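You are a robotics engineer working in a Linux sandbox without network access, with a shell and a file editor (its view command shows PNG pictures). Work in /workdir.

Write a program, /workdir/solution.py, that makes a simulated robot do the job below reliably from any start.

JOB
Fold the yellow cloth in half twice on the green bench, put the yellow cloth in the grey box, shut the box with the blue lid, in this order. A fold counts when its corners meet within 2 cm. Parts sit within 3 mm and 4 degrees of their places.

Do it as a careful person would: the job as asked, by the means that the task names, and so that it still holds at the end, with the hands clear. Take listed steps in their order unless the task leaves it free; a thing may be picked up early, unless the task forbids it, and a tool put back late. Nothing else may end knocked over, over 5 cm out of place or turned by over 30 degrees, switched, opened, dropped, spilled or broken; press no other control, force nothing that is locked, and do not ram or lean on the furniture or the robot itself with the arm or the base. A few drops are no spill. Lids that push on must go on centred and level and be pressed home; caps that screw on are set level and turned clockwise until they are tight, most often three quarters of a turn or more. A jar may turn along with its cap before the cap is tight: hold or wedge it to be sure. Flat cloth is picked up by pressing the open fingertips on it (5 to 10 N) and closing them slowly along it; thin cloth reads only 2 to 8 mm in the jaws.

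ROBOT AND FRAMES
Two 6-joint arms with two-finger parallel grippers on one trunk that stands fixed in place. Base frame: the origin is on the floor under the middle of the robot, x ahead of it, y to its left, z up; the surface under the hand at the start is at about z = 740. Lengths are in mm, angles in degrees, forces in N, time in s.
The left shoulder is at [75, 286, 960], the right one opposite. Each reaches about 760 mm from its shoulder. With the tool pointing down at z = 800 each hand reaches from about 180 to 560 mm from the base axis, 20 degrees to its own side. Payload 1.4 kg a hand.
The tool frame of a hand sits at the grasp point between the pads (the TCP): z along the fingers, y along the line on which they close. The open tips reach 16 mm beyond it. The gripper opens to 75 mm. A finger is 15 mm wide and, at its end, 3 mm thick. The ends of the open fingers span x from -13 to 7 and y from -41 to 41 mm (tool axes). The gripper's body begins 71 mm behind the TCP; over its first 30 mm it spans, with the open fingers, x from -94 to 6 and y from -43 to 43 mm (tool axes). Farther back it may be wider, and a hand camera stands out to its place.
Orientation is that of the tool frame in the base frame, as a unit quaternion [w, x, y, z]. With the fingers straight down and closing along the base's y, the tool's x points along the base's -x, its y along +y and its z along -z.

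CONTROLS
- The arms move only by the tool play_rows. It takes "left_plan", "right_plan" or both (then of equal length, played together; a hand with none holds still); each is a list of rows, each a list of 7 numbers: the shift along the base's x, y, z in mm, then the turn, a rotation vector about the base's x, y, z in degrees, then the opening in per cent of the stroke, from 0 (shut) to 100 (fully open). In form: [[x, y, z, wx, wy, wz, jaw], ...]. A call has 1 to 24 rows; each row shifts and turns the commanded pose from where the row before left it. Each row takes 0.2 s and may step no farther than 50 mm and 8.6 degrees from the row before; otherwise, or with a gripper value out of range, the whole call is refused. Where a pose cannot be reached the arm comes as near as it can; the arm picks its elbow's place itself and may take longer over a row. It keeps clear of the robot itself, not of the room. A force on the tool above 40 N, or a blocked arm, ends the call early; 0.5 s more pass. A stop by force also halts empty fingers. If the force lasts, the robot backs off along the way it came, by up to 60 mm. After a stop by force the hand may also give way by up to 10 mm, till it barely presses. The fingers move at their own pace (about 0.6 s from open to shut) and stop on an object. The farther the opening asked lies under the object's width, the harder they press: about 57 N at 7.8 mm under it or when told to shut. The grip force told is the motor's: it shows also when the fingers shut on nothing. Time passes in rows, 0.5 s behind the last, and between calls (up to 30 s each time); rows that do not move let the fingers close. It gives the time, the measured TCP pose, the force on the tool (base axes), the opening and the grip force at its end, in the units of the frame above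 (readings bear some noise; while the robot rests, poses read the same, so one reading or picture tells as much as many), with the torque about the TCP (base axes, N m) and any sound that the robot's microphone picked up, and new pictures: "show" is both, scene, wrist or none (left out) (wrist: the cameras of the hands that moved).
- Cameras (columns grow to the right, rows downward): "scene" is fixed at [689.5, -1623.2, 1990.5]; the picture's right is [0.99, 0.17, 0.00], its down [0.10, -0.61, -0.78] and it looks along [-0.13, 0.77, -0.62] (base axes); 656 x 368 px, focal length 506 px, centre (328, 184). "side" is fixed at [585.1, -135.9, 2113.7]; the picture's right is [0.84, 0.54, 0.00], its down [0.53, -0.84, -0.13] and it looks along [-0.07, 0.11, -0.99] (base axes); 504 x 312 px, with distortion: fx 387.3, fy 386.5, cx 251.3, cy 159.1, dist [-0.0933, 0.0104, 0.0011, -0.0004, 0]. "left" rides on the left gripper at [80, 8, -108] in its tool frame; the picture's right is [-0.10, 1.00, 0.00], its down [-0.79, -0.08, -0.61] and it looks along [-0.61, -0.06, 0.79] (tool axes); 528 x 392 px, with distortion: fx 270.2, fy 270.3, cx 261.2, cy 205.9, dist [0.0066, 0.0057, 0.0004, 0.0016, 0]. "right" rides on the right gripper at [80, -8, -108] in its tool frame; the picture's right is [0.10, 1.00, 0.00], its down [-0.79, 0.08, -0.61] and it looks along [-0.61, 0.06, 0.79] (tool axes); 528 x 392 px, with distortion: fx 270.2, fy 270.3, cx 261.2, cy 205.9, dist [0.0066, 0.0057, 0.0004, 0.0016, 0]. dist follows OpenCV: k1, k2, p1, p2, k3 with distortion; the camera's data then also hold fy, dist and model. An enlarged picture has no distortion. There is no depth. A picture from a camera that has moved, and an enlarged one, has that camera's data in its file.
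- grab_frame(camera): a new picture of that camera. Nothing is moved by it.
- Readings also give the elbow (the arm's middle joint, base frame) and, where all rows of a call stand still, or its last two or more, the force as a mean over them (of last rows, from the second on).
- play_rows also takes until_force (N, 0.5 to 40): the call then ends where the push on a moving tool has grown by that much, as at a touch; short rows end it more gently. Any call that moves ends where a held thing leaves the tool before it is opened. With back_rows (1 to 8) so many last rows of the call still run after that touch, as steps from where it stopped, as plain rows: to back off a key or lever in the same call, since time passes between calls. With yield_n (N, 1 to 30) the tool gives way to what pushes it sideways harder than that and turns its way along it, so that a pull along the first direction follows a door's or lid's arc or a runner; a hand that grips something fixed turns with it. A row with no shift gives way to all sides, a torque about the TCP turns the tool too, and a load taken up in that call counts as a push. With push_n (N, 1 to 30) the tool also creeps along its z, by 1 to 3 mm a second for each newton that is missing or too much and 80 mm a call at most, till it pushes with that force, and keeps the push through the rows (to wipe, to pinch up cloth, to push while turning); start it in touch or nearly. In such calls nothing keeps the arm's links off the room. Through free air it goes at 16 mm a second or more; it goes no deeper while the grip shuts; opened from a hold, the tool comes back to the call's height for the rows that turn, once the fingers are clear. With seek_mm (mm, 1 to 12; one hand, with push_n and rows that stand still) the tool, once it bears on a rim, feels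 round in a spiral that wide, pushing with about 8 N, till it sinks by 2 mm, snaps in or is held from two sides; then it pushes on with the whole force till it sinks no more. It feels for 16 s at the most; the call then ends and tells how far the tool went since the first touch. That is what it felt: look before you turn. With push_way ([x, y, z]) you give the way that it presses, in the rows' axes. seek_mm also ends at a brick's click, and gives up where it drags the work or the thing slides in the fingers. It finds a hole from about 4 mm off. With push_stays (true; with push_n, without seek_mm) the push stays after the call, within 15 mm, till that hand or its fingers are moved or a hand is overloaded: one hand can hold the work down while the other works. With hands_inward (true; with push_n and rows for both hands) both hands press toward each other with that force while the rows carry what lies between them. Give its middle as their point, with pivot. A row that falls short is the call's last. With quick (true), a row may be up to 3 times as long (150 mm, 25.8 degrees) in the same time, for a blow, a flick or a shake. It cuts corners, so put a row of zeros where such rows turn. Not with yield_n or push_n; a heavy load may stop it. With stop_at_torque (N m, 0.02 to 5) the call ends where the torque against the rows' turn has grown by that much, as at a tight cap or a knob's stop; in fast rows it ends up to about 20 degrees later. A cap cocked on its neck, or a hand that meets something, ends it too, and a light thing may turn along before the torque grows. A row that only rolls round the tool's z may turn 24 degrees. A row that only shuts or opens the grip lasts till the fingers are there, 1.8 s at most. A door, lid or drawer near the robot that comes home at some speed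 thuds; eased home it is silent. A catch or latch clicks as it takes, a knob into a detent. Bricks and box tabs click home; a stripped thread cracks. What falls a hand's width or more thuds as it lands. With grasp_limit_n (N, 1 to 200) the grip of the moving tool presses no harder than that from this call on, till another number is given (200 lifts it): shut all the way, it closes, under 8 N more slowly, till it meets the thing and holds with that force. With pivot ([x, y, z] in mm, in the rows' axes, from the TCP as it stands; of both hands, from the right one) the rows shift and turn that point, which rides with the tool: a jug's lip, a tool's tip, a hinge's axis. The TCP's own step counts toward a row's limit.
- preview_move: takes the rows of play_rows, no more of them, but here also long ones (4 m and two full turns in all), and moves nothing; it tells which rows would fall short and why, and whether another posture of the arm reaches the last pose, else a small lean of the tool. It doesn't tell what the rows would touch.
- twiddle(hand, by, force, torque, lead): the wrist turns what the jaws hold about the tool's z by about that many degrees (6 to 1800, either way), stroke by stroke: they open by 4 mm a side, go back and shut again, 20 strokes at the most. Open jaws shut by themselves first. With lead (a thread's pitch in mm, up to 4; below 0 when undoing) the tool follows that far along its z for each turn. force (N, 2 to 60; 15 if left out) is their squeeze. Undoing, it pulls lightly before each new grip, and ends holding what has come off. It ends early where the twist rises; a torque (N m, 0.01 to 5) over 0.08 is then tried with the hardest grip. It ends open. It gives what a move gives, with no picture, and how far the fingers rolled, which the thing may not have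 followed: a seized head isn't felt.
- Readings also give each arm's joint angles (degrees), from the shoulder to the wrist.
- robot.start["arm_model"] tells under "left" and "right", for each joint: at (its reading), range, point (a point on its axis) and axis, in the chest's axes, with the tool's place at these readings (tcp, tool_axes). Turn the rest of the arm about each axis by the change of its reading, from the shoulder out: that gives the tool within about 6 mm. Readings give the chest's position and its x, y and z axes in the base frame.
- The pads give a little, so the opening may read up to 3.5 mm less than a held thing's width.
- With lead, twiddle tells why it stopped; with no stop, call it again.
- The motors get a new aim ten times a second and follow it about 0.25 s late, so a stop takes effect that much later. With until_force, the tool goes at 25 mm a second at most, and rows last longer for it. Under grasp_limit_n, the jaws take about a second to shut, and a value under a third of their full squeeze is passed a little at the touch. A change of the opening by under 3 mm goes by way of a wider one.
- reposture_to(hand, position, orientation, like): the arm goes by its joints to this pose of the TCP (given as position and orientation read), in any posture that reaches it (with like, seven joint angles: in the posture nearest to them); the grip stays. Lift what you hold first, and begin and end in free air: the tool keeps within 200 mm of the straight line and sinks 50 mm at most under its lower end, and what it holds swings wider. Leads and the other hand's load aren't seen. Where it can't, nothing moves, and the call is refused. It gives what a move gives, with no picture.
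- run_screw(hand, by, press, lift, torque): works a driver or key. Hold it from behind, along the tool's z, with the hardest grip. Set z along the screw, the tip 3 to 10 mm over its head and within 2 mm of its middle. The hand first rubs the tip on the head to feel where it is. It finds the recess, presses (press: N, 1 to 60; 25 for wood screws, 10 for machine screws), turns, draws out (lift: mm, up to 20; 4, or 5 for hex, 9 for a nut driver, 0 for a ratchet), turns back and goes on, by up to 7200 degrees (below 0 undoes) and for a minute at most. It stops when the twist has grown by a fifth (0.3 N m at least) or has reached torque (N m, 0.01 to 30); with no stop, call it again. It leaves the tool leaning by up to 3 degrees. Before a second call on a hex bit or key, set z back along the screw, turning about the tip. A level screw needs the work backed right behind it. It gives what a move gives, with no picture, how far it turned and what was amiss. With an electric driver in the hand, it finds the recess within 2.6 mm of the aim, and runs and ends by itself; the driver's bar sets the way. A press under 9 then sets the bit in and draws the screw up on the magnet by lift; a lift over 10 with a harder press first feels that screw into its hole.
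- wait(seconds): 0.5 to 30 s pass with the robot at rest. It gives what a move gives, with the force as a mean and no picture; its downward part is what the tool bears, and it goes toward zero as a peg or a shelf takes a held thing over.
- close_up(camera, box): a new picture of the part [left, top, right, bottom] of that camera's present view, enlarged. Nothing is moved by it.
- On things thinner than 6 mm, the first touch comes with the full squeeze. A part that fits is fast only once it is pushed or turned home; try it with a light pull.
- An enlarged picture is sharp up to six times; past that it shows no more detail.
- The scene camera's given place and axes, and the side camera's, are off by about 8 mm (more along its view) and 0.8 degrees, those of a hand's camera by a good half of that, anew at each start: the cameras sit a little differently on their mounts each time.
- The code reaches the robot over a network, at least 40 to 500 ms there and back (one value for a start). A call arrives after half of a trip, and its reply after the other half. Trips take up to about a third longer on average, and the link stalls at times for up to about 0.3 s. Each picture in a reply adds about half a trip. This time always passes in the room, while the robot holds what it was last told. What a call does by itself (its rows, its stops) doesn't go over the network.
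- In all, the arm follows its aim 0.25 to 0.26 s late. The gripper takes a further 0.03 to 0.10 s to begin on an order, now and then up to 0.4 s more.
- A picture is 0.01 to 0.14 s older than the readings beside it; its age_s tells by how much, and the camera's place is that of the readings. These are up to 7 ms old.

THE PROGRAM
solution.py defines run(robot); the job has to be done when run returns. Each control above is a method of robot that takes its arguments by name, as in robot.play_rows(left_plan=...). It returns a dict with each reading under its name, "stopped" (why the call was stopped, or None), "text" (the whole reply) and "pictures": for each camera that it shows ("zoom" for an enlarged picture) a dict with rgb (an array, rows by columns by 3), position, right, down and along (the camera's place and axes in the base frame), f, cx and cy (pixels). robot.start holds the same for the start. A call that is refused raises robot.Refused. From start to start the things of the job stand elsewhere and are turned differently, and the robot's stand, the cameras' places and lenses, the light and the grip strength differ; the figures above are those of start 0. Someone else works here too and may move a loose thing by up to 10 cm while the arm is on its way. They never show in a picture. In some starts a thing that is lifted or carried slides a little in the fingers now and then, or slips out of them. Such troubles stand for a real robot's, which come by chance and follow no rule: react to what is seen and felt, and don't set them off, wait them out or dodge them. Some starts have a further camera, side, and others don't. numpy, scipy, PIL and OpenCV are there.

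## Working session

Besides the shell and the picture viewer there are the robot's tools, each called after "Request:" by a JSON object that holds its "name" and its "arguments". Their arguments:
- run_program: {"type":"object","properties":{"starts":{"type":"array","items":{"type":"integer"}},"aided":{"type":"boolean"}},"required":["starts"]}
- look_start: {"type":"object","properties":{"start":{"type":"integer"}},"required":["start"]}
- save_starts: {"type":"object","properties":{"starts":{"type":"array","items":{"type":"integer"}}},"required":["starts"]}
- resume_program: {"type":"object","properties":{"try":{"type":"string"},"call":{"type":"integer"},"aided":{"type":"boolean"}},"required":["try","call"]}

Start 0 reads:
time_s: 0.0
left_position: [265.0, 66.0, 1009.8]
left_orientation: [-0.001, 0.001, 1.0, 0.001]
left_ft_force: [-0.1, 0.8, -0.5]
left_ft_torque: [-0.01, 0.01, 0.02]
left_gripper_width: 74.9
left_finger_force: 0.0
left_joint angles: [43.2, 15.9, 0.0, 79.6, 84.6, 90.0, 43.1]
left_elbow: [127.8, 238.1, 1212.5]
right_position: [324.1, -224.1, 960.2]
right_orientation: [-0.003, 0.001, 1.0, 0.002]
right_ft_force: [-0.1, 0.7, 0.6]
right_ft_torque: [-0.03, -0.01, 0.0]
right_gripper_width: 75.0
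right_finger_force: 0.1
right_joint angles: [13.7, 10.3, 0.0, 98.0, 72.0, 89.7, 13.8]
right_elbow: [126.2, -285.9, 1218.2]
chest position: [0.2, -0.1, 960.0]
chest axes: [[1.0, -0.0004, 0.0], [0.0004, 1.0, 0.0], [0.0, 0.0, 1.0]]
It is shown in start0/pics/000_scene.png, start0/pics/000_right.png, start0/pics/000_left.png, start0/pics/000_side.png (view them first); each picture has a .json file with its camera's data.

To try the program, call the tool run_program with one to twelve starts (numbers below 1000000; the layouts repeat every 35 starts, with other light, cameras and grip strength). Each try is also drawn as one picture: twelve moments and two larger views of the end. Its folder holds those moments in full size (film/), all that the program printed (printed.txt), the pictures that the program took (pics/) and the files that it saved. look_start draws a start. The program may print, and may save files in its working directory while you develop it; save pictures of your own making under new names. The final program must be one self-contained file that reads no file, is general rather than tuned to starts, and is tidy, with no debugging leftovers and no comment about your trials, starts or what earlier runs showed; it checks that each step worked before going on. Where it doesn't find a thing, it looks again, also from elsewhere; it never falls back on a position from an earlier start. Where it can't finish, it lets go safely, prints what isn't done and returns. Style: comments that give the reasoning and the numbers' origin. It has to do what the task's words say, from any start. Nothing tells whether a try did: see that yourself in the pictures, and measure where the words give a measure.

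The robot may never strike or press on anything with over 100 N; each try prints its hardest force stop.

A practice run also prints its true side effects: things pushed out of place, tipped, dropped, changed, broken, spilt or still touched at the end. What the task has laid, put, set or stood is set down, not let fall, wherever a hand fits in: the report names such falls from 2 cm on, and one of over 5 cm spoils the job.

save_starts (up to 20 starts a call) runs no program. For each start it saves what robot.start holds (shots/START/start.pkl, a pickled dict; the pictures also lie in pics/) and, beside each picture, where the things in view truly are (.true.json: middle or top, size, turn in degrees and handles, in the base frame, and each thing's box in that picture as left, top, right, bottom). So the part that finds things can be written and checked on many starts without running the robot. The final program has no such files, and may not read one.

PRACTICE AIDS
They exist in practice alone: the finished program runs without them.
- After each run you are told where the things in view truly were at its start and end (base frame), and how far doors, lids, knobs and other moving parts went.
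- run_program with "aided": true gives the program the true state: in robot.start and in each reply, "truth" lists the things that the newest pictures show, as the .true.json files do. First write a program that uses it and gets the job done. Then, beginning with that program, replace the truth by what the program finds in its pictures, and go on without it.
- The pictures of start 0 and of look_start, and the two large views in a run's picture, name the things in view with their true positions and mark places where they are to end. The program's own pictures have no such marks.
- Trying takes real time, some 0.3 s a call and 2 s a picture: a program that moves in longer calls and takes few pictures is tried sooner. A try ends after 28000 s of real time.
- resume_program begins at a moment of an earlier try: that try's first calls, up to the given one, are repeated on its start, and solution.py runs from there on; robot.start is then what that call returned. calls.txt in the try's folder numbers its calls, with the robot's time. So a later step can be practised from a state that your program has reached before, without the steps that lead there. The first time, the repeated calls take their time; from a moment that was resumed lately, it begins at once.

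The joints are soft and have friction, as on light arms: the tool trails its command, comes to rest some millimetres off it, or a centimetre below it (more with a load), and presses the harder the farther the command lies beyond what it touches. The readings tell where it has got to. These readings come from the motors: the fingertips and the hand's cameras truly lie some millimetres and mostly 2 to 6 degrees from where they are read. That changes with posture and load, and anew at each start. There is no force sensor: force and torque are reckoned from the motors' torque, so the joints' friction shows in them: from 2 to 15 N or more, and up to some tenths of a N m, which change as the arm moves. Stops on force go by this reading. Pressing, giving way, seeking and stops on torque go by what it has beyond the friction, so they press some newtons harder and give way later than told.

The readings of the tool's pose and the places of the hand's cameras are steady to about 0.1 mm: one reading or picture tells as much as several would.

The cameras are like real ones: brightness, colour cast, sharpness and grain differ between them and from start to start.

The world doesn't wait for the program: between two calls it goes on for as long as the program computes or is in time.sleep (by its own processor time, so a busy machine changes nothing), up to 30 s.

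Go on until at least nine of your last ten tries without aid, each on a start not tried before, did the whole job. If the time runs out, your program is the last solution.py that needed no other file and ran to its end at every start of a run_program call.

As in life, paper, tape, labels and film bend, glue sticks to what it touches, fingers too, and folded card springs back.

```bash
cd /workdir; ls -laR . | head -50; cat start0/pics/*.json; nproc; free -g; python3 -c "import cv2, numpy, scipy, sys; print(sys.version, cv2.__version__, numpy.__version__, scipy.__version__)"
```

```text
.:
total 16
drwxr-xr-x  4 agent agent 4096 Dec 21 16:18 .
drwxr-xr-x 22 root  root  4096 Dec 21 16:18 ..
drwxr-xr-x  2 agent agent 4096 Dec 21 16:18 pics
drwxr-xr-x  3 agent agent 4096 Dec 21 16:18 start0

./pics:
total 8
drwxr-xr-x 2 agent agent 4096 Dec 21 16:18 .
drwxr-xr-x 4 agent agent 4096 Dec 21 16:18 ..

./start0:
total 12
drwxr-xr-x 3 agent agent 4096 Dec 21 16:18 .
drwxr-xr-x 4 agent agent 4096 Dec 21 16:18 ..
drwxr-xr-x 2 agent agent 4096 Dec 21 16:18 pics

./start0/pics:
total 996
drwxr-xr-x 2 agent agent   4096 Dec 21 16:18 .
drwxr-xr-x 3 agent agent   4096 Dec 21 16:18 ..
-rw-r--r-- 1 agent agent    270 Jan  1  1970 000_left.json
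-rw-r--r-- 1 agent agent 237613 Jan  1  1970 000_left.png
-rw-r--r-- 1 agent agent    272 Jan  1  1970 000_right.json
-rw-r--r-- 1 agent agent 251491 Jan  1  1970 000_right.png
-rw-r--r-- 1 agent agent    195 Jan  1  1970 000_scene.json
-rw-r--r-- 1 agent agent 299861 Jan  1  1970 000_scene.png
-rw-r--r-- 1 agent agent    275 Jan  1  1970 000_side.json
-rw-r--r-- 1 agent agent 192629 Jan  1  1970 000_side.png
{"position": [185.5, 73.1, 1118.5], "right": [0.0997, 0.995, 0.0018], "down": [0.7872, -0.08, 0.6115], "along": [0.6085, -0.0595, -0.7913], "f": 270.2, "cx": 261.2, "cy": 205.9, "fy": 270.3, "dist": [0.0066, 0.0057, 0.0004, 0.0016, 0], "model": "radial", "age_s": 0.093}{"position": [245.4, -232.3, 1068.0], "right": [-0.0962, 0.9953, 0.0044], "down": [0.7897, 0.0736, 0.6092], "along": [0.606, 0.0621, -0.793], "f": 270.2, "cx": 261.2, "cy": 205.9, "fy": 270.3, "dist": [0.0066, 0.0057, 0.0004, 0.0016, 0], "model": "radial", "age_s": 0.083}{"position": [689.5, -1623.2, 1990.5], "right": [0.9859, 0.167, 0.0], "down": [0.1037, -0.6119, -0.7841], "along": [-0.131, 0.7731, -0.6206], "f": 505.5, "cx": 328.0, "cy": 184.0, "age_s": 0.092}{"position": [585.1, -135.9, 2113.7], "right": [0.8435, 0.5371, 0.0], "down": [0.5327, -0.8366, -0.1279], "along": [-0.0687, 0.1079, -0.9918], "f": 387.3, "cx": 251.3, "cy": 159.1, "fy": 386.5, "dist": [-0.0933, 0.0104, 0.0011, -0.0004, 0], "model": "radial", "age_s": 0.077}2
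               total        used        free      shared  buff/cache   available
Mem:               3           0           3           0           0           3
Swap:              0           0           0
3.13.15 (main, Aug  5 2026, 12:25:43) [GCC 15.3.0] 4.12.0 2.3.5 1.16.1
```

View /workdir/start0/pics/000_scene.png

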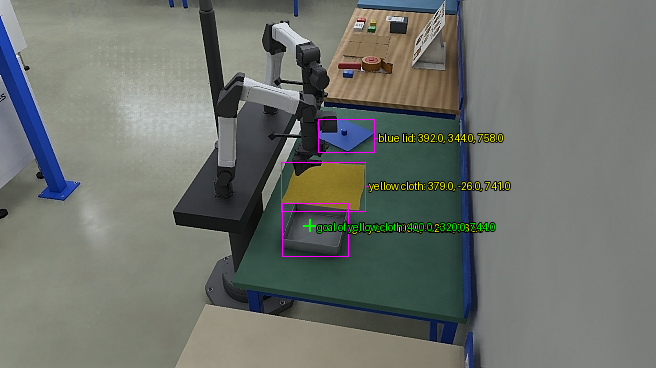

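View /workdir/start0/pics/000_right.png

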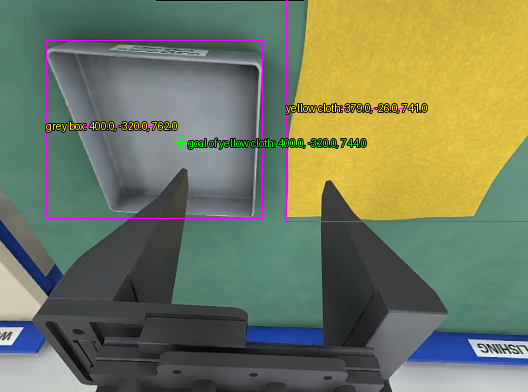

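View /workdir/start0/pics/000_left.png

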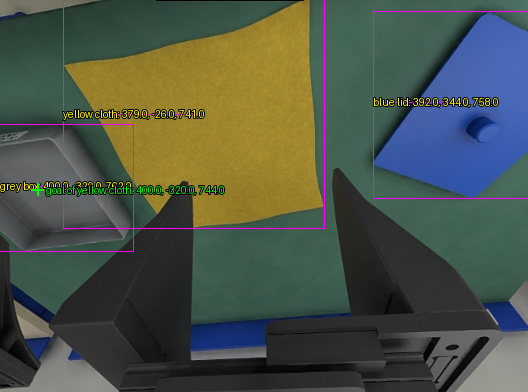

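View /workdir/start0/pics/000_side.png

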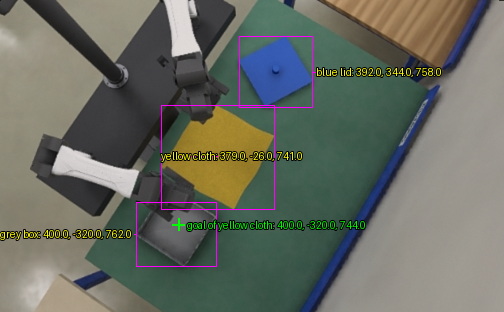

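Request:
{"name": "save_starts", "arguments": {"starts": [0,1,2,3,4,5,6,7,8,9,10,11,12,13,14,15,16,17,18,19]}}

```text
shots/0: start.pkl, pics/000_scene.true.json, pics/000_right.true.json, pics/000_left.true.json, pics/000_side.true.json
shots/1: start.pkl, pics/000_scene.true.json, pics/000_right.true.json, pics/000_left.true.json, pics/000_side.true.json
shots/2: start.pkl, pics/000_scene.true.json, pics/000_right.true.json, pics/000_left.true.json, pics/000_side.true.json
shots/3: start.pkl, pics/000_scene.true.json, pics/000_right.true.json, pics/000_left.true.json, pics/000_side.true.json
shots/4: start.pkl, pics/000_scene.true.json, pics/000_right.true.json, pics/000_left.true.json, pics/000_side.true.json
shots/5: start.pkl, pics/000_scene.true.json, pics/000_right.true.json, pics/000_left.true.json, pics/000_side.true.json
shots/6: start.pkl, pics/000_scene.true.json, pics/000_right.true.json, pics/000_left.true.json, pics/000_side.true.json
shots/7: start.pkl, pics/000_scene.true.json, pics/000_right.true.json, pics/000_left.true.json, pics/000_side.true.json
shots/8: start.pkl, pics/000_scene.true.json, pics/000_right.true.json, pics/000_left.true.json, pics/000_side.true.json
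shots/9: start.pkl, pics/000_scene.true.json, pics/000_right.true.json, pics/000_left.true.json, pics/000_side.true.json
shots/10: start.pkl, pics/000_scene.true.json, pics/000_right.true.json, pics/000_left.true.json, pics/000_side.true.json
shots/11: start.pkl, pics/000_scene.true.json, pics/000_right.true.json, pics/000_left.true.json, pics/000_side.true.json
shots/12: start.pkl, pics/000_scene.true.json, pics/000_right.true.json, pics/000_left.true.json, pics/000_side.true.json
shots/13: start.pkl, pics/000_scene.true.json, pics/000_right.true.json, pics/000_left.true.json, pics/000_side.true.json
shots/14: start.pkl, pics/000_scene.true.json, pics/000_right.true.json, pics/000_left.true.json, pics/000_side.true.json
shots/15: start.pkl, pics/000_scene.true.json, pics/000_right.true.json, pics/000_left.true.json, pics/000_side.true.json
shots/16: start.pkl, pics/000_scene.true.json, pics/000_right.true.json, pics/000_left.true.json, pics/000_side.true.json
shots/17: start.pkl, pics/000_scene.true.json, pics/000_right.true.json, pics/000_left.true.json, pics/000_side.true.json
shots/18: start.pkl, pics/000_scene.true.json, pics/000_right.true.json, pics/000_left.true.json, pics/000_side.true.json
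shots/19: start.pkl, pics/000_scene.true.json, pics/000_right.true.json, pics/000_left.true.json, pics/000_side.true.json
```

Request:
{"name": "save_starts", "arguments": {"starts": [20,21,22,23,24,25,26,27,28,29,30,31,32,33,34]}}

```text
shots/20: start.pkl, pics/000_scene.true.json, pics/000_right.true.json, pics/000_left.true.json, pics/000_side.true.json
shots/21: start.pkl, pics/000_scene.true.json, pics/000_right.true.json, pics/000_left.true.json, pics/000_side.true.json
shots/22: start.pkl, pics/000_scene.true.json, pics/000_right.true.json, pics/000_left.true.json, pics/000_side.true.json
shots/23: start.pkl, pics/000_scene.true.json, pics/000_right.true.json, pics/000_left.true.json, pics/000_side.true.json
shots/24: start.pkl, pics/000_scene.true.json, pics/000_right.true.json, pics/000_left.true.json, pics/000_side.true.json
shots/25: start.pkl, pics/000_scene.true.json, pics/000_right.true.json, pics/000_left.true.json, pics/000_side.true.json
shots/26: start.pkl, pics/000_scene.true.json, pics/000_right.true.json, pics/000_left.true.json, pics/000_side.true.json
shots/27: start.pkl, pics/000_scene.true.json, pics/000_right.true.json, pics/000_left.true.json, pics/000_side.true.json
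shots/28: start.pkl, pics/000_scene.true.json, pics/000_right.true.json, pics/000_left.true.json, pics/000_side.true.json
shots/29: start.pkl, pics/000_scene.true.json, pics/000_right.true.json, pics/000_left.true.json, pics/000_side.true.json
shots/30: start.pkl, pics/000_scene.true.json, pics/000_right.true.json, pics/000_left.true.json, pics/000_side.true.json
shots/31: start.pkl, pics/000_scene.true.json, pics/000_right.true.json, pics/000_left.true.json, pics/000_side.true.json
shots/32: start.pkl, pics/000_scene.true.json, pics/000_right.true.json, pics/000_left.true.json, pics/000_side.true.json
shots/33: start.pkl, pics/000_scene.true.json, pics/000_right.true.json, pics/000_left.true.json, pics/000_side.true.json
shots/34: start.pkl, pics/000_scene.true.json, pics/000_right.true.json, pics/000_left.true.json, pics/000_side.true.json
```

```bash
cd /workdir; ls shots/0 shots/0/pics; cat shots/0/pics/000_scene.true.json; echo; cat shots/0/pics/000_left.true.json; python3 -c "
import pickle, numpy as np
s=pickle.load(open('shots/0/start.pkl','rb'))
def show(d,ind=0):
    for k,v in d.items():
        if isinstance(v,dict):
            print(' '*ind,k); show(v,ind+2)
        elif isinstance(v,np.ndarray) and v.size>20: print(' '*ind,k,v.shape,v.dtype)
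        else: print(' '*ind,k,repr(v))
show(s)
"
```

```text
shots/0:
pics
start.pkl

shots/0/pics:
000_left.json
000_left.png
000_left.true.json
000_right.json
000_right.png
000_right.true.json
000_scene.json
000_scene.png
000_scene.true.json
000_side.json
000_side.png
000_side.true.json
{"time_s": 0.0, "things": [{"name": "yellow cloth", "centre": [379.0, -26.0, 741.0], "corners": [[232.0, -181.0, 741.0], [535.0, -167.0, 741.0], [516.0, 134.0, 741.0], [213.0, 121.0, 742.0]], "top_z": 742.0, "box": [281, 162, 365, 211]}, {"name": "green bench", "top": [549.0, 0.0, 740.0], "size": [1180.0, 718.0], "yaw": -90.0}, {"name": "box", "top": [400.0, -320.0, 744.0], "size": [194.0, 194.0], "yaw": -90.0}, {"name": "blue lid", "centre": [392.0, 344.0, 758.0], "size": [204.0, 204.0, 35.0], "yaw": -119.0, "tilt": 0, "foot_top_z": [740.0, 775.0], "box": [318, 119, 374, 152]}, {"name": "grey box", "centre": [400.0, -320.0, 762.0], "size": [200.0, 200.0, 45.0], "yaw": -90.0, "tilt": 0, "foot_top_z": [740.0, 785.0], "box": [282, 203, 348, 256]}]}
{"time_s": 0.0, "things": [{"name": "yellow cloth", "centre": [379.0, -26.0, 741.0], "corners": [[232.0, -181.0, 741.0], [535.0, -167.0, 741.0], [516.0, 134.0, 741.0], [213.0, 121.0, 742.0]], "top_z": 742.0, "box": [63, -1, 324, 228]}, {"name": "green bench", "top": [549.0, 0.0, 740.0], "size": [1180.0, 718.0], "yaw": -90.0}, {"name": "box", "top": [400.0, -320.0, 744.0], "size": [194.0, 194.0], "yaw": -90.0}, {"name": "blue lid", "centre": [392.0, 344.0, 758.0], "size": [204.0, 204.0, 35.0], "yaw": -119.0, "tilt": 0, "foot_top_z": [740.0, 775.0], "box": [373, 11, 544, 198]}, {"name": "grey box", "centre": [400.0, -320.0, 762.0], "size": [200.0, 200.0, 45.0], "yaw": -90.0, "tilt": 0, "foot_top_z": [740.0, 785.0], "box": [-17, 124, 133, 251]}]}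 stopped None
 text 'time_s: 0.0\nleft_position: [265.0, 66.0, 1009.8]\nleft_orientation: [-0.001, 0.001, 1.0, 0.001]\nleft_ft_force: [-0.1, 0.8, -0.5]\nleft_ft_torque: [-0.01, 0.01, 0.02]\nleft_gripper_width: 74.9\nleft_finger_force: 0.0\nleft_joint angles: [43.2, 15.9, 0.0, 79.6, 84.6, 90.0, 43.1]\nleft_elbow: [127.8, 238.1, 1212.5]\nright_position: [324.1, -224.1, 960.2]\nright_orientation: [-0.003, 0.001, 1.0, 0.002]\nright_ft_force: [-0.1, 0.7, 0.6]\nright_ft_torque: [-0.03, -0.01, 0.0]\nright_gripper_width: 75.0\nright_finger_force: 0.1\nright_joint angles: [13.7, 10.3, 0.0, 98.0, 72.0, 89.7, 13.8]\nright_elbow: [126.2, -285.9, 1218.2]\nchest position: [0.2, -0.1, 960.0]\nchest axes: [[1.0, -0.0004, 0.0], [0.0004, 1.0, 0.0], [0.0, 0.0, 1.0]]'
 time_s 0.0
 left_position [265.0, 66.0, 1009.8]
 left_orientation [-0.001, 0.001, 1.0, 0.001]
 left_ft_force [-0.1, 0.8, -0.5]
 left_ft_torque [-0.01, 0.01, 0.02]
 left_gripper_width 74.9
 left_finger_force 0.0
 left_joint angles [43.2, 15.9, 0.0, 79.6, 84.6, 90.0, 43.1]
 left_elbow [127.8, 238.1, 1212.5]
 right_position [324.1, -224.1, 960.2]
 right_orientation [-0.003, 0.001, 1.0, 0.002]
 right_ft_force [-0.1, 0.7, 0.6]
 right_ft_torque [-0.03, -0.01, 0.0]
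 right_gripper_width 75.0
 right_finger_force 0.1
 right_joint angles [13.7, 10.3, 0.0, 98.0, 72.0, 89.7, 13.8]
 right_elbow [126.2, -285.9, 1218.2]
 chest position [0.2, -0.1, 960.0]
 chest axes [[1.0, -0.0004, 0.0], [0.0004, 1.0, 0.0], [0.0, 0.0, 1.0]]
 pictures
   scene
     position array([  689.5, -1623.2,  1990.5])
     right array([0.9859, 0.167 , 0.    ])
     down array([ 0.1037, -0.6119, -0.7841])
     along array([-0.131 ,  0.7731, -0.6206])
     f 505.5
     cx 328.0
     cy 184.0
     age_s 0.092
     rgb (368, 656, 3) uint8
   right
     position array([ 245.4, -232.3, 1068. ])
     right array([-0.0962,  0.9953,  0.0044])
     down array([0.7897, 0.0736, 0.6092])
     along array([ 0.606 ,  0.0621, -0.793 ])
     f 270.2
     cx 261.2
     cy 205.9
     fy 270.3
     dist array([0.0066, 0.0057, 0.0004, 0.0016, 0.    ])
     model 'radial'
     age_s 0.083
     rgb (392, 528, 3) uint8
   left
     position array([ 185.5,   73.1, 1118.5])
     right array([0.0997, 0.995 , 0.0018])
     down array([ 0.7872, -0.08  ,  0.6115])
     along array([ 0.6085, -0.0595, -0.7913])
     f 270.2
     cx 261.2
     cy 205.9
     fy 270.3
     dist array([0.0066, 0.0057, 0.0004, 0.0016, 0.    ])
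     model 'radial'
     age_s 0.093
     rgb (392, 528, 3) uint8
   side
     position array([ 585.1, -135.9, 2113.7])
     right array([0.8435, 0.5371, 0.    ])
     down array([ 0.5327, -0.8366, -0.1279])
     along array([-0.0687,  0.1079, -0.9918])
     f 387.3
     cx 251.3
     cy 159.1
     fy 386.5
     dist array([-0.0933,  0.0104,  0.0011, -0.0004,  0.    ])
     model 'radial'
     age_s 0.077
     rgb (312, 504, 3) uint8
 arm_model
   left
     at [43.22, 15.9, 0.0, 79.62, 84.58, 89.98, 43.12]
     range [[-148.0, 173.0], [-88.0, 118.0], [0.0, 0.0], [2.0, 175.0], [-88.0, 88.0], [2.0, 178.0], [-118.0, 118.0]]
     point [[60.0, 300.0, -40.9], [74.6, 286.3, 0.0], [74.6, 286.3, 0.0], [127.3, 236.8, 253.9], [309.2, 65.8, 290.1], [337.9, 38.9, 216.0], [309.0, 66.0, 180.8]]
     axis [[0.0, 0.0, -1.0], [0.6848, 0.7288, 0.0], [0.0, 0.0, 0.0], [0.6848, 0.7288, 0.0], [0.6848, 0.7288, 0.0], [0.7288, -0.6848, -0.0018], [0.0016, -0.0009, 1.0]]
     slides [False, False, False, False, False, False, False]
     tcp [264.8, 66.2, 49.8]
     tool_axes [[-1.0, 0.0017, 0.0016], [0.0017, 1.0, 0.0009], [-0.0016, 0.0009, -1.0]]
   right
     at [13.74, 10.25, 0.0, 98.0, 71.98, 89.75, 13.77]
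     range [[-148.0, 173.0], [-88.0, 118.0], [0.0, 0.0], [2.0, 175.0], [-88.0, 88.0], [2.0, 178.0], [-118.0, 118.0]]
     point [[60.0, -300.0, -40.9], [79.4, -295.2, 0.0], [79.4, -295.2, 0.0], [125.1, -284.1, 259.8], [369.3, -224.4, 240.0], [407.4, -215.1, 165.9], [368.9, -224.3, 130.7]]
     axis [[0.0, 0.0, 1.0], [-0.2374, 0.9714, 0.0], [0.0, 0.0, 0.0], [-0.2374, 0.9714, 0.0], [-0.2374, 0.9714, 0.0], [-0.9714, -0.2374, 0.0041], [-0.005, 0.0033, -1.0]]
     slides [False, False, False, False, False, False, False]
     tcp [324.2, -223.9, 0.0]
     tool_axes [[-1.0, 0.0007, 0.005], [0.0007, 1.0, 0.0033], [-0.005, 0.0033, -1.0]]
```

```bash
cd /workdir; mkdir -p dev; cat > dev/list.py <<'E'
import json,pickle,numpy as np,sys,glob
for i in range(35):
    s=pickle.load(open(f'shots/{i}/start.pkl','rb'))
    T={}
    for f in glob.glob(f'shots/{i}/pics/*.true.json'):
        for t in json.load(open(f))['things']: T[t['name']]=t
    c=np.array(T['yellow cloth']['corners'])
    sides=[round(np.linalg.norm(c[k]-c[(k+1)%4])) for k in range(4)]
    d=c[1]-c[0]
    print(i,'cloth',T['yellow cloth']['centre'],sides,round(np.degrees(np.arctan2(d[1],d[0]))),'box',T['grey box']['centre'],T['grey box']['size'],T['grey box']['yaw'],'lid',T['blue lid']['centre'],T['blue lid']['size'],T['blue lid']['yaw'],'bench',T['green bench']['top'],T['green bench']['size'],T['green bench']['yaw'],[k for k in T if k not in('yellow cloth','grey box','blue lid','green bench','box')],list(s['pictures']))
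for i in range(35):
    s=pickle.load(open(f'shots/{i}/start.pkl','rb'))
    print(i,s['left_position'],s['left_orientation'],s['right_position'],s['right_orientation'],s['chest position'],s['pictures']['scene']['position'],s['pictures']['left']['f'],s['pictures']['left']['rgb'].shape)
E
python3 dev/list.py
python3 - <<'E'
import cv2,numpy as np
for cam in ['scene','left','right','side']:
    ims=[]
    for i in range(35):
        im=cv2.imread(f'/workdir/shots/{i}/pics/000_{cam}.png')
        if im is None: im=np.zeros((10,10,3),np.uint8)
        im=cv2.resize(im,(330,220),interpolation=cv2.INTER_AREA); cv2.putText(im,str(i),(5,20),0,0.7,(0,0,255),2); ims.append(im)
    ims.append(ims[0]*0)
    cv2.imwrite(f'/workdir/dev/all_{cam}.png',np.vstack([np.hstack(ims[r*6:r*6+6]) for r in range(6)]))
E
```

```text
0 cloth [379.0, -26.0, 741.0] [303, 302, 303, 303] 3 box [400.0, -320.0, 762.0] [200.0, 200.0, 45.0] -90.0 lid [392.0, 344.0, 758.0] [204.0, 204.0, 35.0] -119.0 bench [549.0, 0.0, 740.0] [1180.0, 718.0] -90.0 [] ['scene', 'right', 'left', 'side']
1 cloth [479.0, -72.0, 741.0] [302, 304, 302, 303] 88 box [450.0, -370.0, 762.0] [200.0, 200.0, 45.0] -90.0 lid [436.0, 246.0, 758.0] [204.0, 204.0, 35.0] 1.0 bench [599.0, -50.0, 740.0] [1180.0, 718.0] -90.0 [] ['scene', 'right', 'left', 'side']
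2 cloth [447.0, -26.0, 741.0] [302, 304, 302, 303] 81 box [400.0, -370.0, 762.0] [200.0, 200.0, 45.0] -90.0 lid [412.0, 326.0, 758.0] [204.0, 204.0, 35.0] -103.0 bench [549.0, -50.0, 740.0] [1180.0, 718.0] -90.0 [] ['scene', 'right', 'left', 'side']
3 cloth [392.0, 21.0, 741.0] [302, 304, 303, 303] 88 box [400.0, -320.0, 762.0] [200.0, 200.0, 45.0] -90.0 lid [432.0, 356.0, 758.0] [204.0, 204.0, 35.0] 54.0 bench [549.0, 0.0, 740.0] [1180.0, 718.0] -90.0 [] ['scene', 'right', 'left', 'side']
4 cloth [375.0, 2.0, 741.0] [302, 304, 302, 303] 78 box [400.0, -320.0, 762.0] [200.0, 200.0, 45.0] -90.0 lid [519.0, 420.0, 758.0] [204.0, 204.0, 35.0] 106.0 bench [549.0, 0.0, 740.0] [1180.0, 718.0] -90.0 [] ['scene', 'right', 'left', 'side']
5 cloth [485.0, -31.0, 741.0] [301, 304, 302, 304] 87 box [500.0, -320.0, 762.0] [200.0, 200.0, 45.0] -90.0 lid [489.0, 315.0, 758.0] [204.0, 204.0, 35.0] -133.0 bench [649.0, 0.0, 740.0] [1180.0, 718.0] -90.0 [] ['scene', 'right', 'left', 'side']
6 cloth [558.0, -131.0, 741.0] [303, 302, 304, 303] -2 box [500.0, -420.0, 762.0] [200.0, 200.0, 45.0] -90.0 lid [626.0, 242.0, 758.0] [204.0, 204.0, 35.0] -33.0 bench [649.0, -100.0, 740.0] [1180.0, 718.0] -90.0 [] ['scene', 'right', 'left', 'side']
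7 cloth [515.0, -38.0, 741.0] [303, 302, 304, 303] 1 box [500.0, -370.0, 762.0] [200.0, 200.0, 45.0] -90.0 lid [479.0, 251.0, 758.0] [204.0, 204.0, 35.0] -159.0 bench [649.0, -50.0, 740.0] [1180.0, 718.0] -90.0 [] ['scene', 'right', 'left', 'side']
8 cloth [514.0, -42.0, 741.0] [302, 304, 303, 304] 84 box [500.0, -370.0, 762.0] [200.0, 200.0, 45.0] -90.0 lid [570.0, 317.0, 758.0] [204.0, 204.0, 35.0] 94.0 bench [649.0, -50.0, 740.0] [1180.0, 718.0] -90.0 [] ['scene', 'right', 'left', 'side']
9 cloth [396.0, -46.0, 741.0] [302, 303, 302, 303] 89 box [400.0, -320.0, 762.0] [200.0, 200.0, 45.0] -90.0 lid [459.0, 301.0, 758.0] [204.0, 204.0, 35.0] -161.0 bench [549.0, 0.0, 740.0] [1180.0, 718.0] -90.0 [] ['scene', 'right', 'left', 'side']
10 cloth [380.0, -56.0, 741.0] [301, 304, 302, 304] 87 box [400.0, -370.0, 762.0] [200.0, 200.0, 45.0] -90.0 lid [454.0, 301.0, 758.0] [204.0, 204.0, 35.0] 178.0 bench [549.0, -50.0, 740.0] [1180.0, 718.0] -90.0 [] ['scene', 'right', 'left', 'side']
11 cloth [448.0, -67.0, 741.0] [304, 302, 304, 302] 4 box [400.0, -420.0, 762.0] [200.0, 200.0, 45.0] -90.0 lid [377.0, 327.0, 758.0] [204.0, 204.0, 35.0] 161.0 bench [549.0, -100.0, 740.0] [1180.0, 718.0] -90.0 [] ['scene', 'right', 'left', 'side']
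12 cloth [458.0, -19.0, 741.0] [302, 304, 303, 303] 81 box [450.0, -320.0, 762.0] [200.0, 200.0, 45.0] -90.0 lid [472.0, 371.0, 758.0] [204.0, 204.0, 35.0] 111.0 bench [599.0, 0.0, 740.0] [1180.0, 718.0] -90.0 [] ['scene', 'right', 'left', 'side']
13 cloth [426.0, -17.0, 741.0] [302, 303, 302, 303] 88 box [450.0, -320.0, 762.0] [200.0, 200.0, 45.0] -90.0 lid [504.0, 355.0, 758.0] [204.0, 204.0, 35.0] 124.0 bench [599.0, 0.0, 740.0] [1180.0, 718.0] -90.0 [] ['scene', 'right', 'left', 'side']
14 cloth [416.0, -40.0, 741.0] [302, 304, 302, 303] 80 box [400.0, -370.0, 762.0] [200.0, 200.0, 45.0] -90.0 lid [440.0, 389.0, 758.0] [204.0, 204.0, 35.0] -97.0 bench [549.0, -50.0, 740.0] [1180.0, 718.0] -90.0 [] ['scene', 'right', 'left', 'side']
15 cloth [434.0, -15.0, 741.0] [304, 302, 303, 302] -1 box [450.0, -320.0, 762.0] [200.0, 200.0, 45.0] -90.0 lid [448.0, 346.0, 758.0] [204.0, 204.0, 35.0] -45.0 bench [599.0, 0.0, 740.0] [1180.0, 718.0] -90.0 [] ['scene', 'right', 'left', 'side']
16 cloth [424.0, -136.0, 741.0] [302, 304, 303, 304] 84 box [400.0, -420.0, 762.0] [200.0, 200.0, 45.0] -90.0 lid [404.0, 256.0, 758.0] [204.0, 204.0, 35.0] 85.0 bench [549.0, -100.0, 740.0] [1180.0, 718.0] -90.0 [] ['scene', 'right', 'left', 'side']
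17 cloth [499.0, -89.0, 741.0] [303, 302, 304, 303] -1 box [550.0, -370.0, 762.0] [200.0, 200.0, 45.0] -90.0 lid [532.0, 323.0, 758.0] [204.0, 204.0, 35.0] -155.0 bench [699.0, -50.0, 740.0] [1180.0, 718.0] -90.0 [] ['scene', 'right', 'left', 'side']
18 cloth [547.0, -85.0, 741.0] [303, 302, 304, 303] -1 box [500.0, -370.0, 762.0] [200.0, 200.0, 45.0] -90.0 lid [544.0, 221.0, 758.0] [204.0, 204.0, 35.0] 85.0 bench [649.0, -50.0, 740.0] [1180.0, 718.0] -90.0 [] ['scene', 'right', 'left', 'side']
19 cloth [464.0, -10.0, 741.0] [303, 302, 304, 302] 0 box [500.0, -370.0, 762.0] [200.0, 200.0, 45.0] -90.0 lid [498.0, 382.0, 758.0] [204.0, 204.0, 35.0] -126.0 bench [649.0, -50.0, 740.0] [1180.0, 718.0] -90.0 [] ['scene', 'right', 'left', 'side']
20 cloth [449.0, 33.0, 741.0] [302, 304, 302, 304] 87 box [400.0, -320.0, 762.0] [200.0, 200.0, 45.0] -90.0 lid [538.0, 372.0, 758.0] [204.0, 204.0, 35.0] 163.0 bench [549.0, 0.0, 740.0] [1180.0, 718.0] -90.0 [] ['scene', 'right', 'left', 'side']
21 cloth [493.0, -42.0, 741.0] [302, 304, 302, 303] 87 box [450.0, -320.0, 762.0] [200.0, 200.0, 45.0] -90.0 lid [443.0, 329.0, 758.0] [204.0, 204.0, 35.0] 66.0 bench [599.0, 0.0, 740.0] [1180.0, 718.0] -90.0 [] ['scene', 'right', 'left', 'side']
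22 cloth [412.0, -37.0, 741.0] [303, 302, 304, 303] 16 box [400.0, -370.0, 762.0] [200.0, 200.0, 45.0] -90.0 lid [371.0, 266.0, 758.0] [204.0, 204.0, 35.0] 139.0 bench [549.0, -50.0, 740.0] [1180.0, 718.0] -90.0 [] ['scene', 'right', 'left', 'side']
23 cloth [369.0, -37.0, 741.0] [303, 303, 303, 302] 6 box [400.0, -370.0, 762.0] [200.0, 200.0, 45.0] -90.0 lid [507.0, 324.0, 758.0] [204.0, 204.0, 35.0] 144.0 bench [549.0, -50.0, 740.0] [1180.0, 718.0] -90.0 [] ['scene', 'right', 'left', 'side']
24 cloth [454.0, -19.0, 741.0] [303, 302, 304, 302] -2 box [450.0, -320.0, 762.0] [200.0, 200.0, 45.0] -90.0 lid [629.0, 313.0, 758.0] [204.0, 204.0, 35.0] -155.0 bench [599.0, 0.0, 740.0] [1180.0, 718.0] -90.0 [] ['scene', 'right', 'left', 'side']
25 cloth [417.0, -14.0, 741.0] [302, 304, 302, 303] 88 box [450.0, -320.0, 762.0] [200.0, 200.0, 45.0] -90.0 lid [407.0, 409.0, 758.0] [204.0, 204.0, 35.0] 102.0 bench [599.0, 0.0, 740.0] [1180.0, 718.0] -90.0 [] ['scene', 'right', 'left', 'side']
26 cloth [469.0, -140.0, 741.0] [302, 304, 302, 303] 88 box [500.0, -420.0, 762.0] [200.0, 200.0, 45.0] -90.0 lid [509.0, 220.0, 758.0] [204.0, 204.0, 35.0] 61.0 bench [649.0, -100.0, 740.0] [1180.0, 718.0] -90.0 [] ['scene', 'right', 'left', 'side']
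27 cloth [583.0, 47.0, 741.0] [304, 302, 304, 303] 7 box [550.0, -270.0, 762.0] [200.0, 200.0, 45.0] -90.0 lid [559.0, 362.0, 758.0] [204.0, 204.0, 35.0] 145.0 bench [699.0, 50.0, 740.0] [1180.0, 718.0] -90.0 [] ['scene', 'right', 'left', 'side']
28 cloth [524.0, 39.0, 741.0] [303, 302, 304, 303] 0 box [550.0, -270.0, 762.0] [200.0, 200.0, 45.0] -90.0 lid [567.0, 370.0, 758.0] [204.0, 204.0, 35.0] -86.0 bench [699.0, 50.0, 740.0] [1180.0, 718.0] -90.0 [] ['scene', 'right', 'left', 'side']
29 cloth [447.0, -70.0, 741.0] [303, 302, 304, 302] 5 box [400.0, -370.0, 762.0] [200.0, 200.0, 45.0] -90.0 lid [516.0, 322.0, 758.0] [204.0, 204.0, 35.0] -6.0 bench [549.0, -50.0, 740.0] [1180.0, 718.0] -90.0 [] ['scene', 'right', 'left', 'side']
30 cloth [489.0, -28.0, 741.0] [303, 302, 304, 303] -1 box [450.0, -320.0, 762.0] [200.0, 200.0, 45.0] -90.0 lid [411.0, 296.0, 758.0] [204.0, 204.0, 35.0] -77.0 bench [599.0, 0.0, 740.0] [1180.0, 718.0] -90.0 [] ['scene', 'right', 'left', 'side']
31 cloth [427.0, -10.0, 741.0] [304, 302, 304, 302] 5 box [450.0, -320.0, 762.0] [200.0, 200.0, 45.0] -90.0 lid [512.0, 299.0, 758.0] [204.0, 204.0, 35.0] 130.0 bench [599.0, 0.0, 740.0] [1180.0, 718.0] -90.0 [] ['scene', 'right', 'left', 'side']
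32 cloth [478.0, -69.0, 741.0] [303, 303, 303, 303] 15 box [450.0, -420.0, 762.0] [200.0, 200.0, 45.0] -90.0 lid [513.0, 307.0, 758.0] [204.0, 204.0, 35.0] -54.0 bench [599.0, -100.0, 740.0] [1180.0, 718.0] -90.0 [] ['scene', 'right', 'left', 'side']
33 cloth [400.0, 29.0, 741.0] [303, 304, 303, 303] 86 box [450.0, -320.0, 762.0] [200.0, 200.0, 45.0] -90.0 lid [527.0, 418.0, 758.0] [204.0, 204.0, 35.0] 55.0 bench [599.0, 0.0, 740.0] [1180.0, 718.0] -90.0 [] ['scene', 'right', 'left', 'side']
34 cloth [455.0, -25.0, 741.0] [302, 304, 302, 303] 84 box [500.0, -370.0, 762.0] [200.0, 200.0, 45.0] -90.0 lid [583.0, 277.0, 758.0] [204.0, 204.0, 35.0] 46.0 bench [649.0, -50.0, 740.0] [1180.0, 718.0] -90.0 [] ['scene', 'right', 'left', 'side']
0 [265.0, 66.0, 1009.8] [-0.001, 0.001, 1.0, 0.001] [324.1, -224.1, 960.2] [-0.003, 0.001, 1.0, 0.002] [0.2, -0.1, 960.0] [  689.5 -1623.2  1990.5] 270.2 (392, 528, 3)
1 [293.2, 410.5, 960.2] [-0.001, -0.001, 1.0, 0.004] [364.2, -301.5, 959.8] [-0.008, -0.003, 1.0, 0.003] [0.2, -0.1, 960.1] [ 486.3  848.8 1726.9] 270.2 (392, 528, 3)
2 [265.3, 61.7, 1001.9] [0.0, 0.002, 1.0, -0.005] [315.9, -235.5, 960.1] [-0.002, 0.0, 1.0, 0.004] [0.0, -0.1, 960.0] [  722.2 -1017.7  2110.9] 270.2 (392, 528, 3)
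3 [278.4, 439.1, 959.0] [-0.004, 0.0, 1.0, 0.005] [354.6, -173.1, 959.1] [-0.001, 0.001, 1.0, 0.003] [-0.2, -0.1, 959.9] [ 675.4 -821.1 1778.4] 270.2 (392, 528, 3)
4 [275.7, 446.1, 990.6] [-0.003, -0.001, 1.0, 0.006] [298.3, -150.7, 991.8] [0.0, 0.002, 1.0, 0.003] [-0.1, -0.2, 960.0] [ 394.4 -925.3 1697.4] 270.2 (392, 528, 3)
5 [276.5, 438.4, 983.7] [-0.002, -0.001, 1.0, 0.005] [296.6, -153.4, 983.9] [-0.001, 0.001, 1.0, 0.002] [-0.2, 0.0, 960.0] [ 557.9  929.7 1692.9] 270.2 (392, 528, 3)
6 [300.3, 400.1, 959.6] [0.002, 0.0, 1.0, 0.002] [320.2, -233.2, 1002.2] [0.003, 0.001, 1.0, 0.0] [0.0, 0.1, 960.2] [ 491.9 -948.1 1777.7] 270.2 (392, 528, 3)
7 [290.6, 416.3, 982.7] [-0.002, -0.001, 1.0, 0.005] [318.0, -229.3, 960.1] [-0.009, 0.001, 1.0, 0.0] [-0.1, -0.0, 959.9] [  854.3 -1335.   1747.5] 270.2 (392, 528, 3)
8 [286.9, 422.1, 957.9] [-0.003, 0.002, 1.0, 0.005] [288.9, -167.4, 987.4] [-0.001, 0.001, 1.0, 0.003] [-0.1, 0.2, 959.9] [ 571.1 -989.7 1680.3] 270.2 (392, 528, 3)
9 [314.1, 111.1, 960.2] [-0.002, 0.002, 1.0, -0.002] [371.9, -253.6, 959.5] [0.001, 0.001, 1.0, -0.002] [0.0, 0.1, 960.0] [ 781.3 -768.1 1792.5] 270.2 (392, 528, 3)
10 [293.7, 411.1, 958.0] [-0.002, -0.001, 1.0, 0.006] [360.2, -295.3, 959.6] [-0.002, -0.005, 1.0, 0.002] [0.1, 0.1, 959.9] [ 647.   821.  1733.8] 270.2 (392, 528, 3)
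11 [301.8, 388.7, 958.0] [-0.004, -0.001, 1.0, 0.006] [344.5, -318.0, 959.9] [-0.002, -0.004, 1.0, -0.003] [0.1, 0.0, 960.1] [ 729.2 -891.6 1787.9] 270.2 (392, 528, 3)
12 [276.3, 442.1, 959.9] [-0.004, -0.001, 1.0, 0.004] [291.9, -162.1, 990.1] [0.0, 0.0, 1.0, 0.003] [0.0, -0.3, 960.0] [  69.6 -900.8 1604.3] 270.2 (392, 528, 3)
13 [276.0, 440.8, 956.3] [-0.005, 0.0, 1.0, 0.003] [331.5, -212.5, 959.8] [-0.004, -0.001, 1.0, 0.002] [-0.1, -0.0, 960.1] [ 662.7  692.7 1897.4] 270.2 (392, 528, 3)
14 [291.6, 419.7, 996.1] [0.002, -0.001, 1.0, 0.007] [301.0, -254.4, 1019.2] [-0.002, 0.001, 1.0, 0.003] [0.0, 0.1, 960.1] [  388.  -1413.6  1673. ] 270.2 (392, 528, 3)
15 [314.5, 110.7, 960.4] [-0.001, 0.002, 1.0, -0.003] [341.4, -197.7, 959.8] [-0.001, 0.0, 1.0, 0.003] [0.1, -0.1, 959.8] [ 815.5  960.3 1582.8] 270.2 (392, 528, 3)
16 [304.8, 380.6, 960.6] [-0.002, 0.0, 1.0, -0.002] [296.6, -261.6, 960.0] [-0.001, 0.0, 1.0, -0.002] [-0.1, -0.1, 959.8] [ 742.  -984.2 1687.9] 270.2 (392, 528, 3)
17 [285.9, 425.6, 958.6] [-0.002, 0.0, 1.0, 0.007] [278.7, -183.9, 1023.7] [-0.002, 0.001, 1.0, 0.002] [-0.0, 0.1, 960.0] [ 738.7  868.9 1692.4] 270.2 (392, 528, 3)
18 [291.7, 415.7, 959.6] [0.0, -0.001, 1.0, 0.007] [332.1, -208.8, 960.1] [-0.009, 0.0, 1.0, 0.0] [-0.1, -0.0, 959.8] [ 740.5 -968.1 1682.2] 270.2 (392, 528, 3)
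19 [284.7, 426.6, 959.6] [-0.001, -0.001, 1.0, 0.008] [328.3, -219.0, 959.9] [-0.001, 0.001, 1.0, 0.002] [0.1, -0.0, 960.0] [ 446.  -788.6 1871.9] 270.2 (392, 528, 3)
20 [278.1, 441.5, 958.0] [-0.002, -0.001, 1.0, 0.005] [301.2, -144.6, 960.1] [0.0, 0.001, 1.0, 0.003] [-0.1, -0.1, 960.2] [ 426.5  847.1 1782.7] 270.2 (392, 528, 3)
21 [311.4, 122.3, 959.8] [0.001, 0.001, 1.0, 0.0] [302.0, -142.4, 960.0] [-0.001, 0.001, 1.0, 0.003] [0.1, -0.0, 960.1] [ 535.3 -811.  1816.5] 270.2 (392, 528, 3)
22 [265.9, 61.2, 960.9] [0.0, 0.001, 1.0, -0.005] [334.9, -265.3, 960.2] [-0.004, 0.001, 1.0, 0.002] [-0.0, 0.2, 960.0] [ 553.9 -838.  1830. ] 270.2 (392, 528, 3)
23 [326.3, 81.2, 959.2] [0.003, 0.0, 1.0, -0.001] [327.0, -221.2, 960.1] [0.001, 0.001, 1.0, 0.003] [-0.0, -0.1, 959.9] [ 535.8  764.7 1808.2] 270.2 (392, 528, 3)
24 [277.8, 436.7, 957.9] [-0.001, 0.001, 1.0, 0.004] [304.2, -137.9, 986.9] [-0.002, 0.0, 1.0, 0.002] [0.0, 0.1, 960.0] [ 847.3 -862.7 1692.2] 270.2 (392, 528, 3)
25 [311.1, 120.0, 981.6] [0.0, 0.002, 1.0, -0.003] [300.0, -148.3, 1003.4] [0.001, 0.001, 1.0, 0.003] [-0.1, -0.0, 960.0] [ 787.6  978.7 1568.4] 270.2 (392, 528, 3)
26 [302.4, 398.3, 959.4] [0.001, -0.001, 1.0, 0.008] [321.7, -281.5, 960.1] [0.005, 0.001, 1.0, -0.002] [-0.1, 0.1, 959.9] [ 802.9 1178.4 1772.1] 270.2 (392, 528, 3)
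27 [261.8, 459.8, 983.4] [0.0, 0.0, 1.0, 0.008] [309.3, -126.2, 959.6] [0.0, -0.002, 1.0, -0.003] [-0.1, -0.0, 960.1] [ 462.9 -660.1 1889.9] 270.2 (392, 528, 3)
28 [263.0, 461.7, 958.7] [-0.001, 0.0, 1.0, 0.004] [302.9, -140.8, 984.8] [0.0, 0.001, 1.0, 0.003] [-0.1, -0.0, 960.0] [ 541.4 -872.6 1700.4] 270.2 (392, 528, 3)
29 [293.7, 415.1, 958.3] [0.002, -0.002, 1.0, 0.007] [336.6, -272.8, 960.2] [0.0, 0.0, 1.0, 0.003] [0.0, -0.1, 959.9] [ -478.4 -1011.4  1722.3] 270.2 (392, 528, 3)
30 [312.7, 114.2, 960.3] [-0.002, 0.003, 1.0, -0.003] [287.9, -168.0, 1007.9] [-0.002, 0.001, 1.0, 0.002] [-0.1, -0.0, 960.1] [  774.2 -1080.6  2009.7] 270.2 (392, 528, 3)
31 [280.4, 436.7, 958.3] [0.001, -0.002, 1.0, 0.009] [340.2, -193.6, 959.9] [-0.011, 0.0, 1.0, -0.001] [-0.1, 0.0, 960.0] [ 765.5 -977.6 2105. ] 270.2 (392, 528, 3)
32 [300.7, 398.6, 958.3] [0.0, -0.002, 1.0, 0.006] [363.9, -322.0, 959.7] [0.0, -0.003, 1.0, -0.003] [0.1, 0.1, 960.0] [ 698.4  898.4 1570. ] 270.2 (392, 528, 3)
33 [274.8, 447.3, 957.9] [-0.001, -0.002, 1.0, 0.006] [304.7, -135.3, 998.9] [-0.001, -0.001, 1.0, 0.002] [0.1, 0.2, 959.9] [ 353.4  728.3 1874.6] 270.2 (392, 528, 3)
34 [290.2, 421.0, 987.7] [0.001, -0.001, 1.0, 0.008] [336.0, -253.6, 984.9] [-0.001, 0.0, 1.0, 0.003] [0.1, -0.2, 960.0] [ 540.   687.2 1877.7] 270.2 (392, 528, 3)
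```

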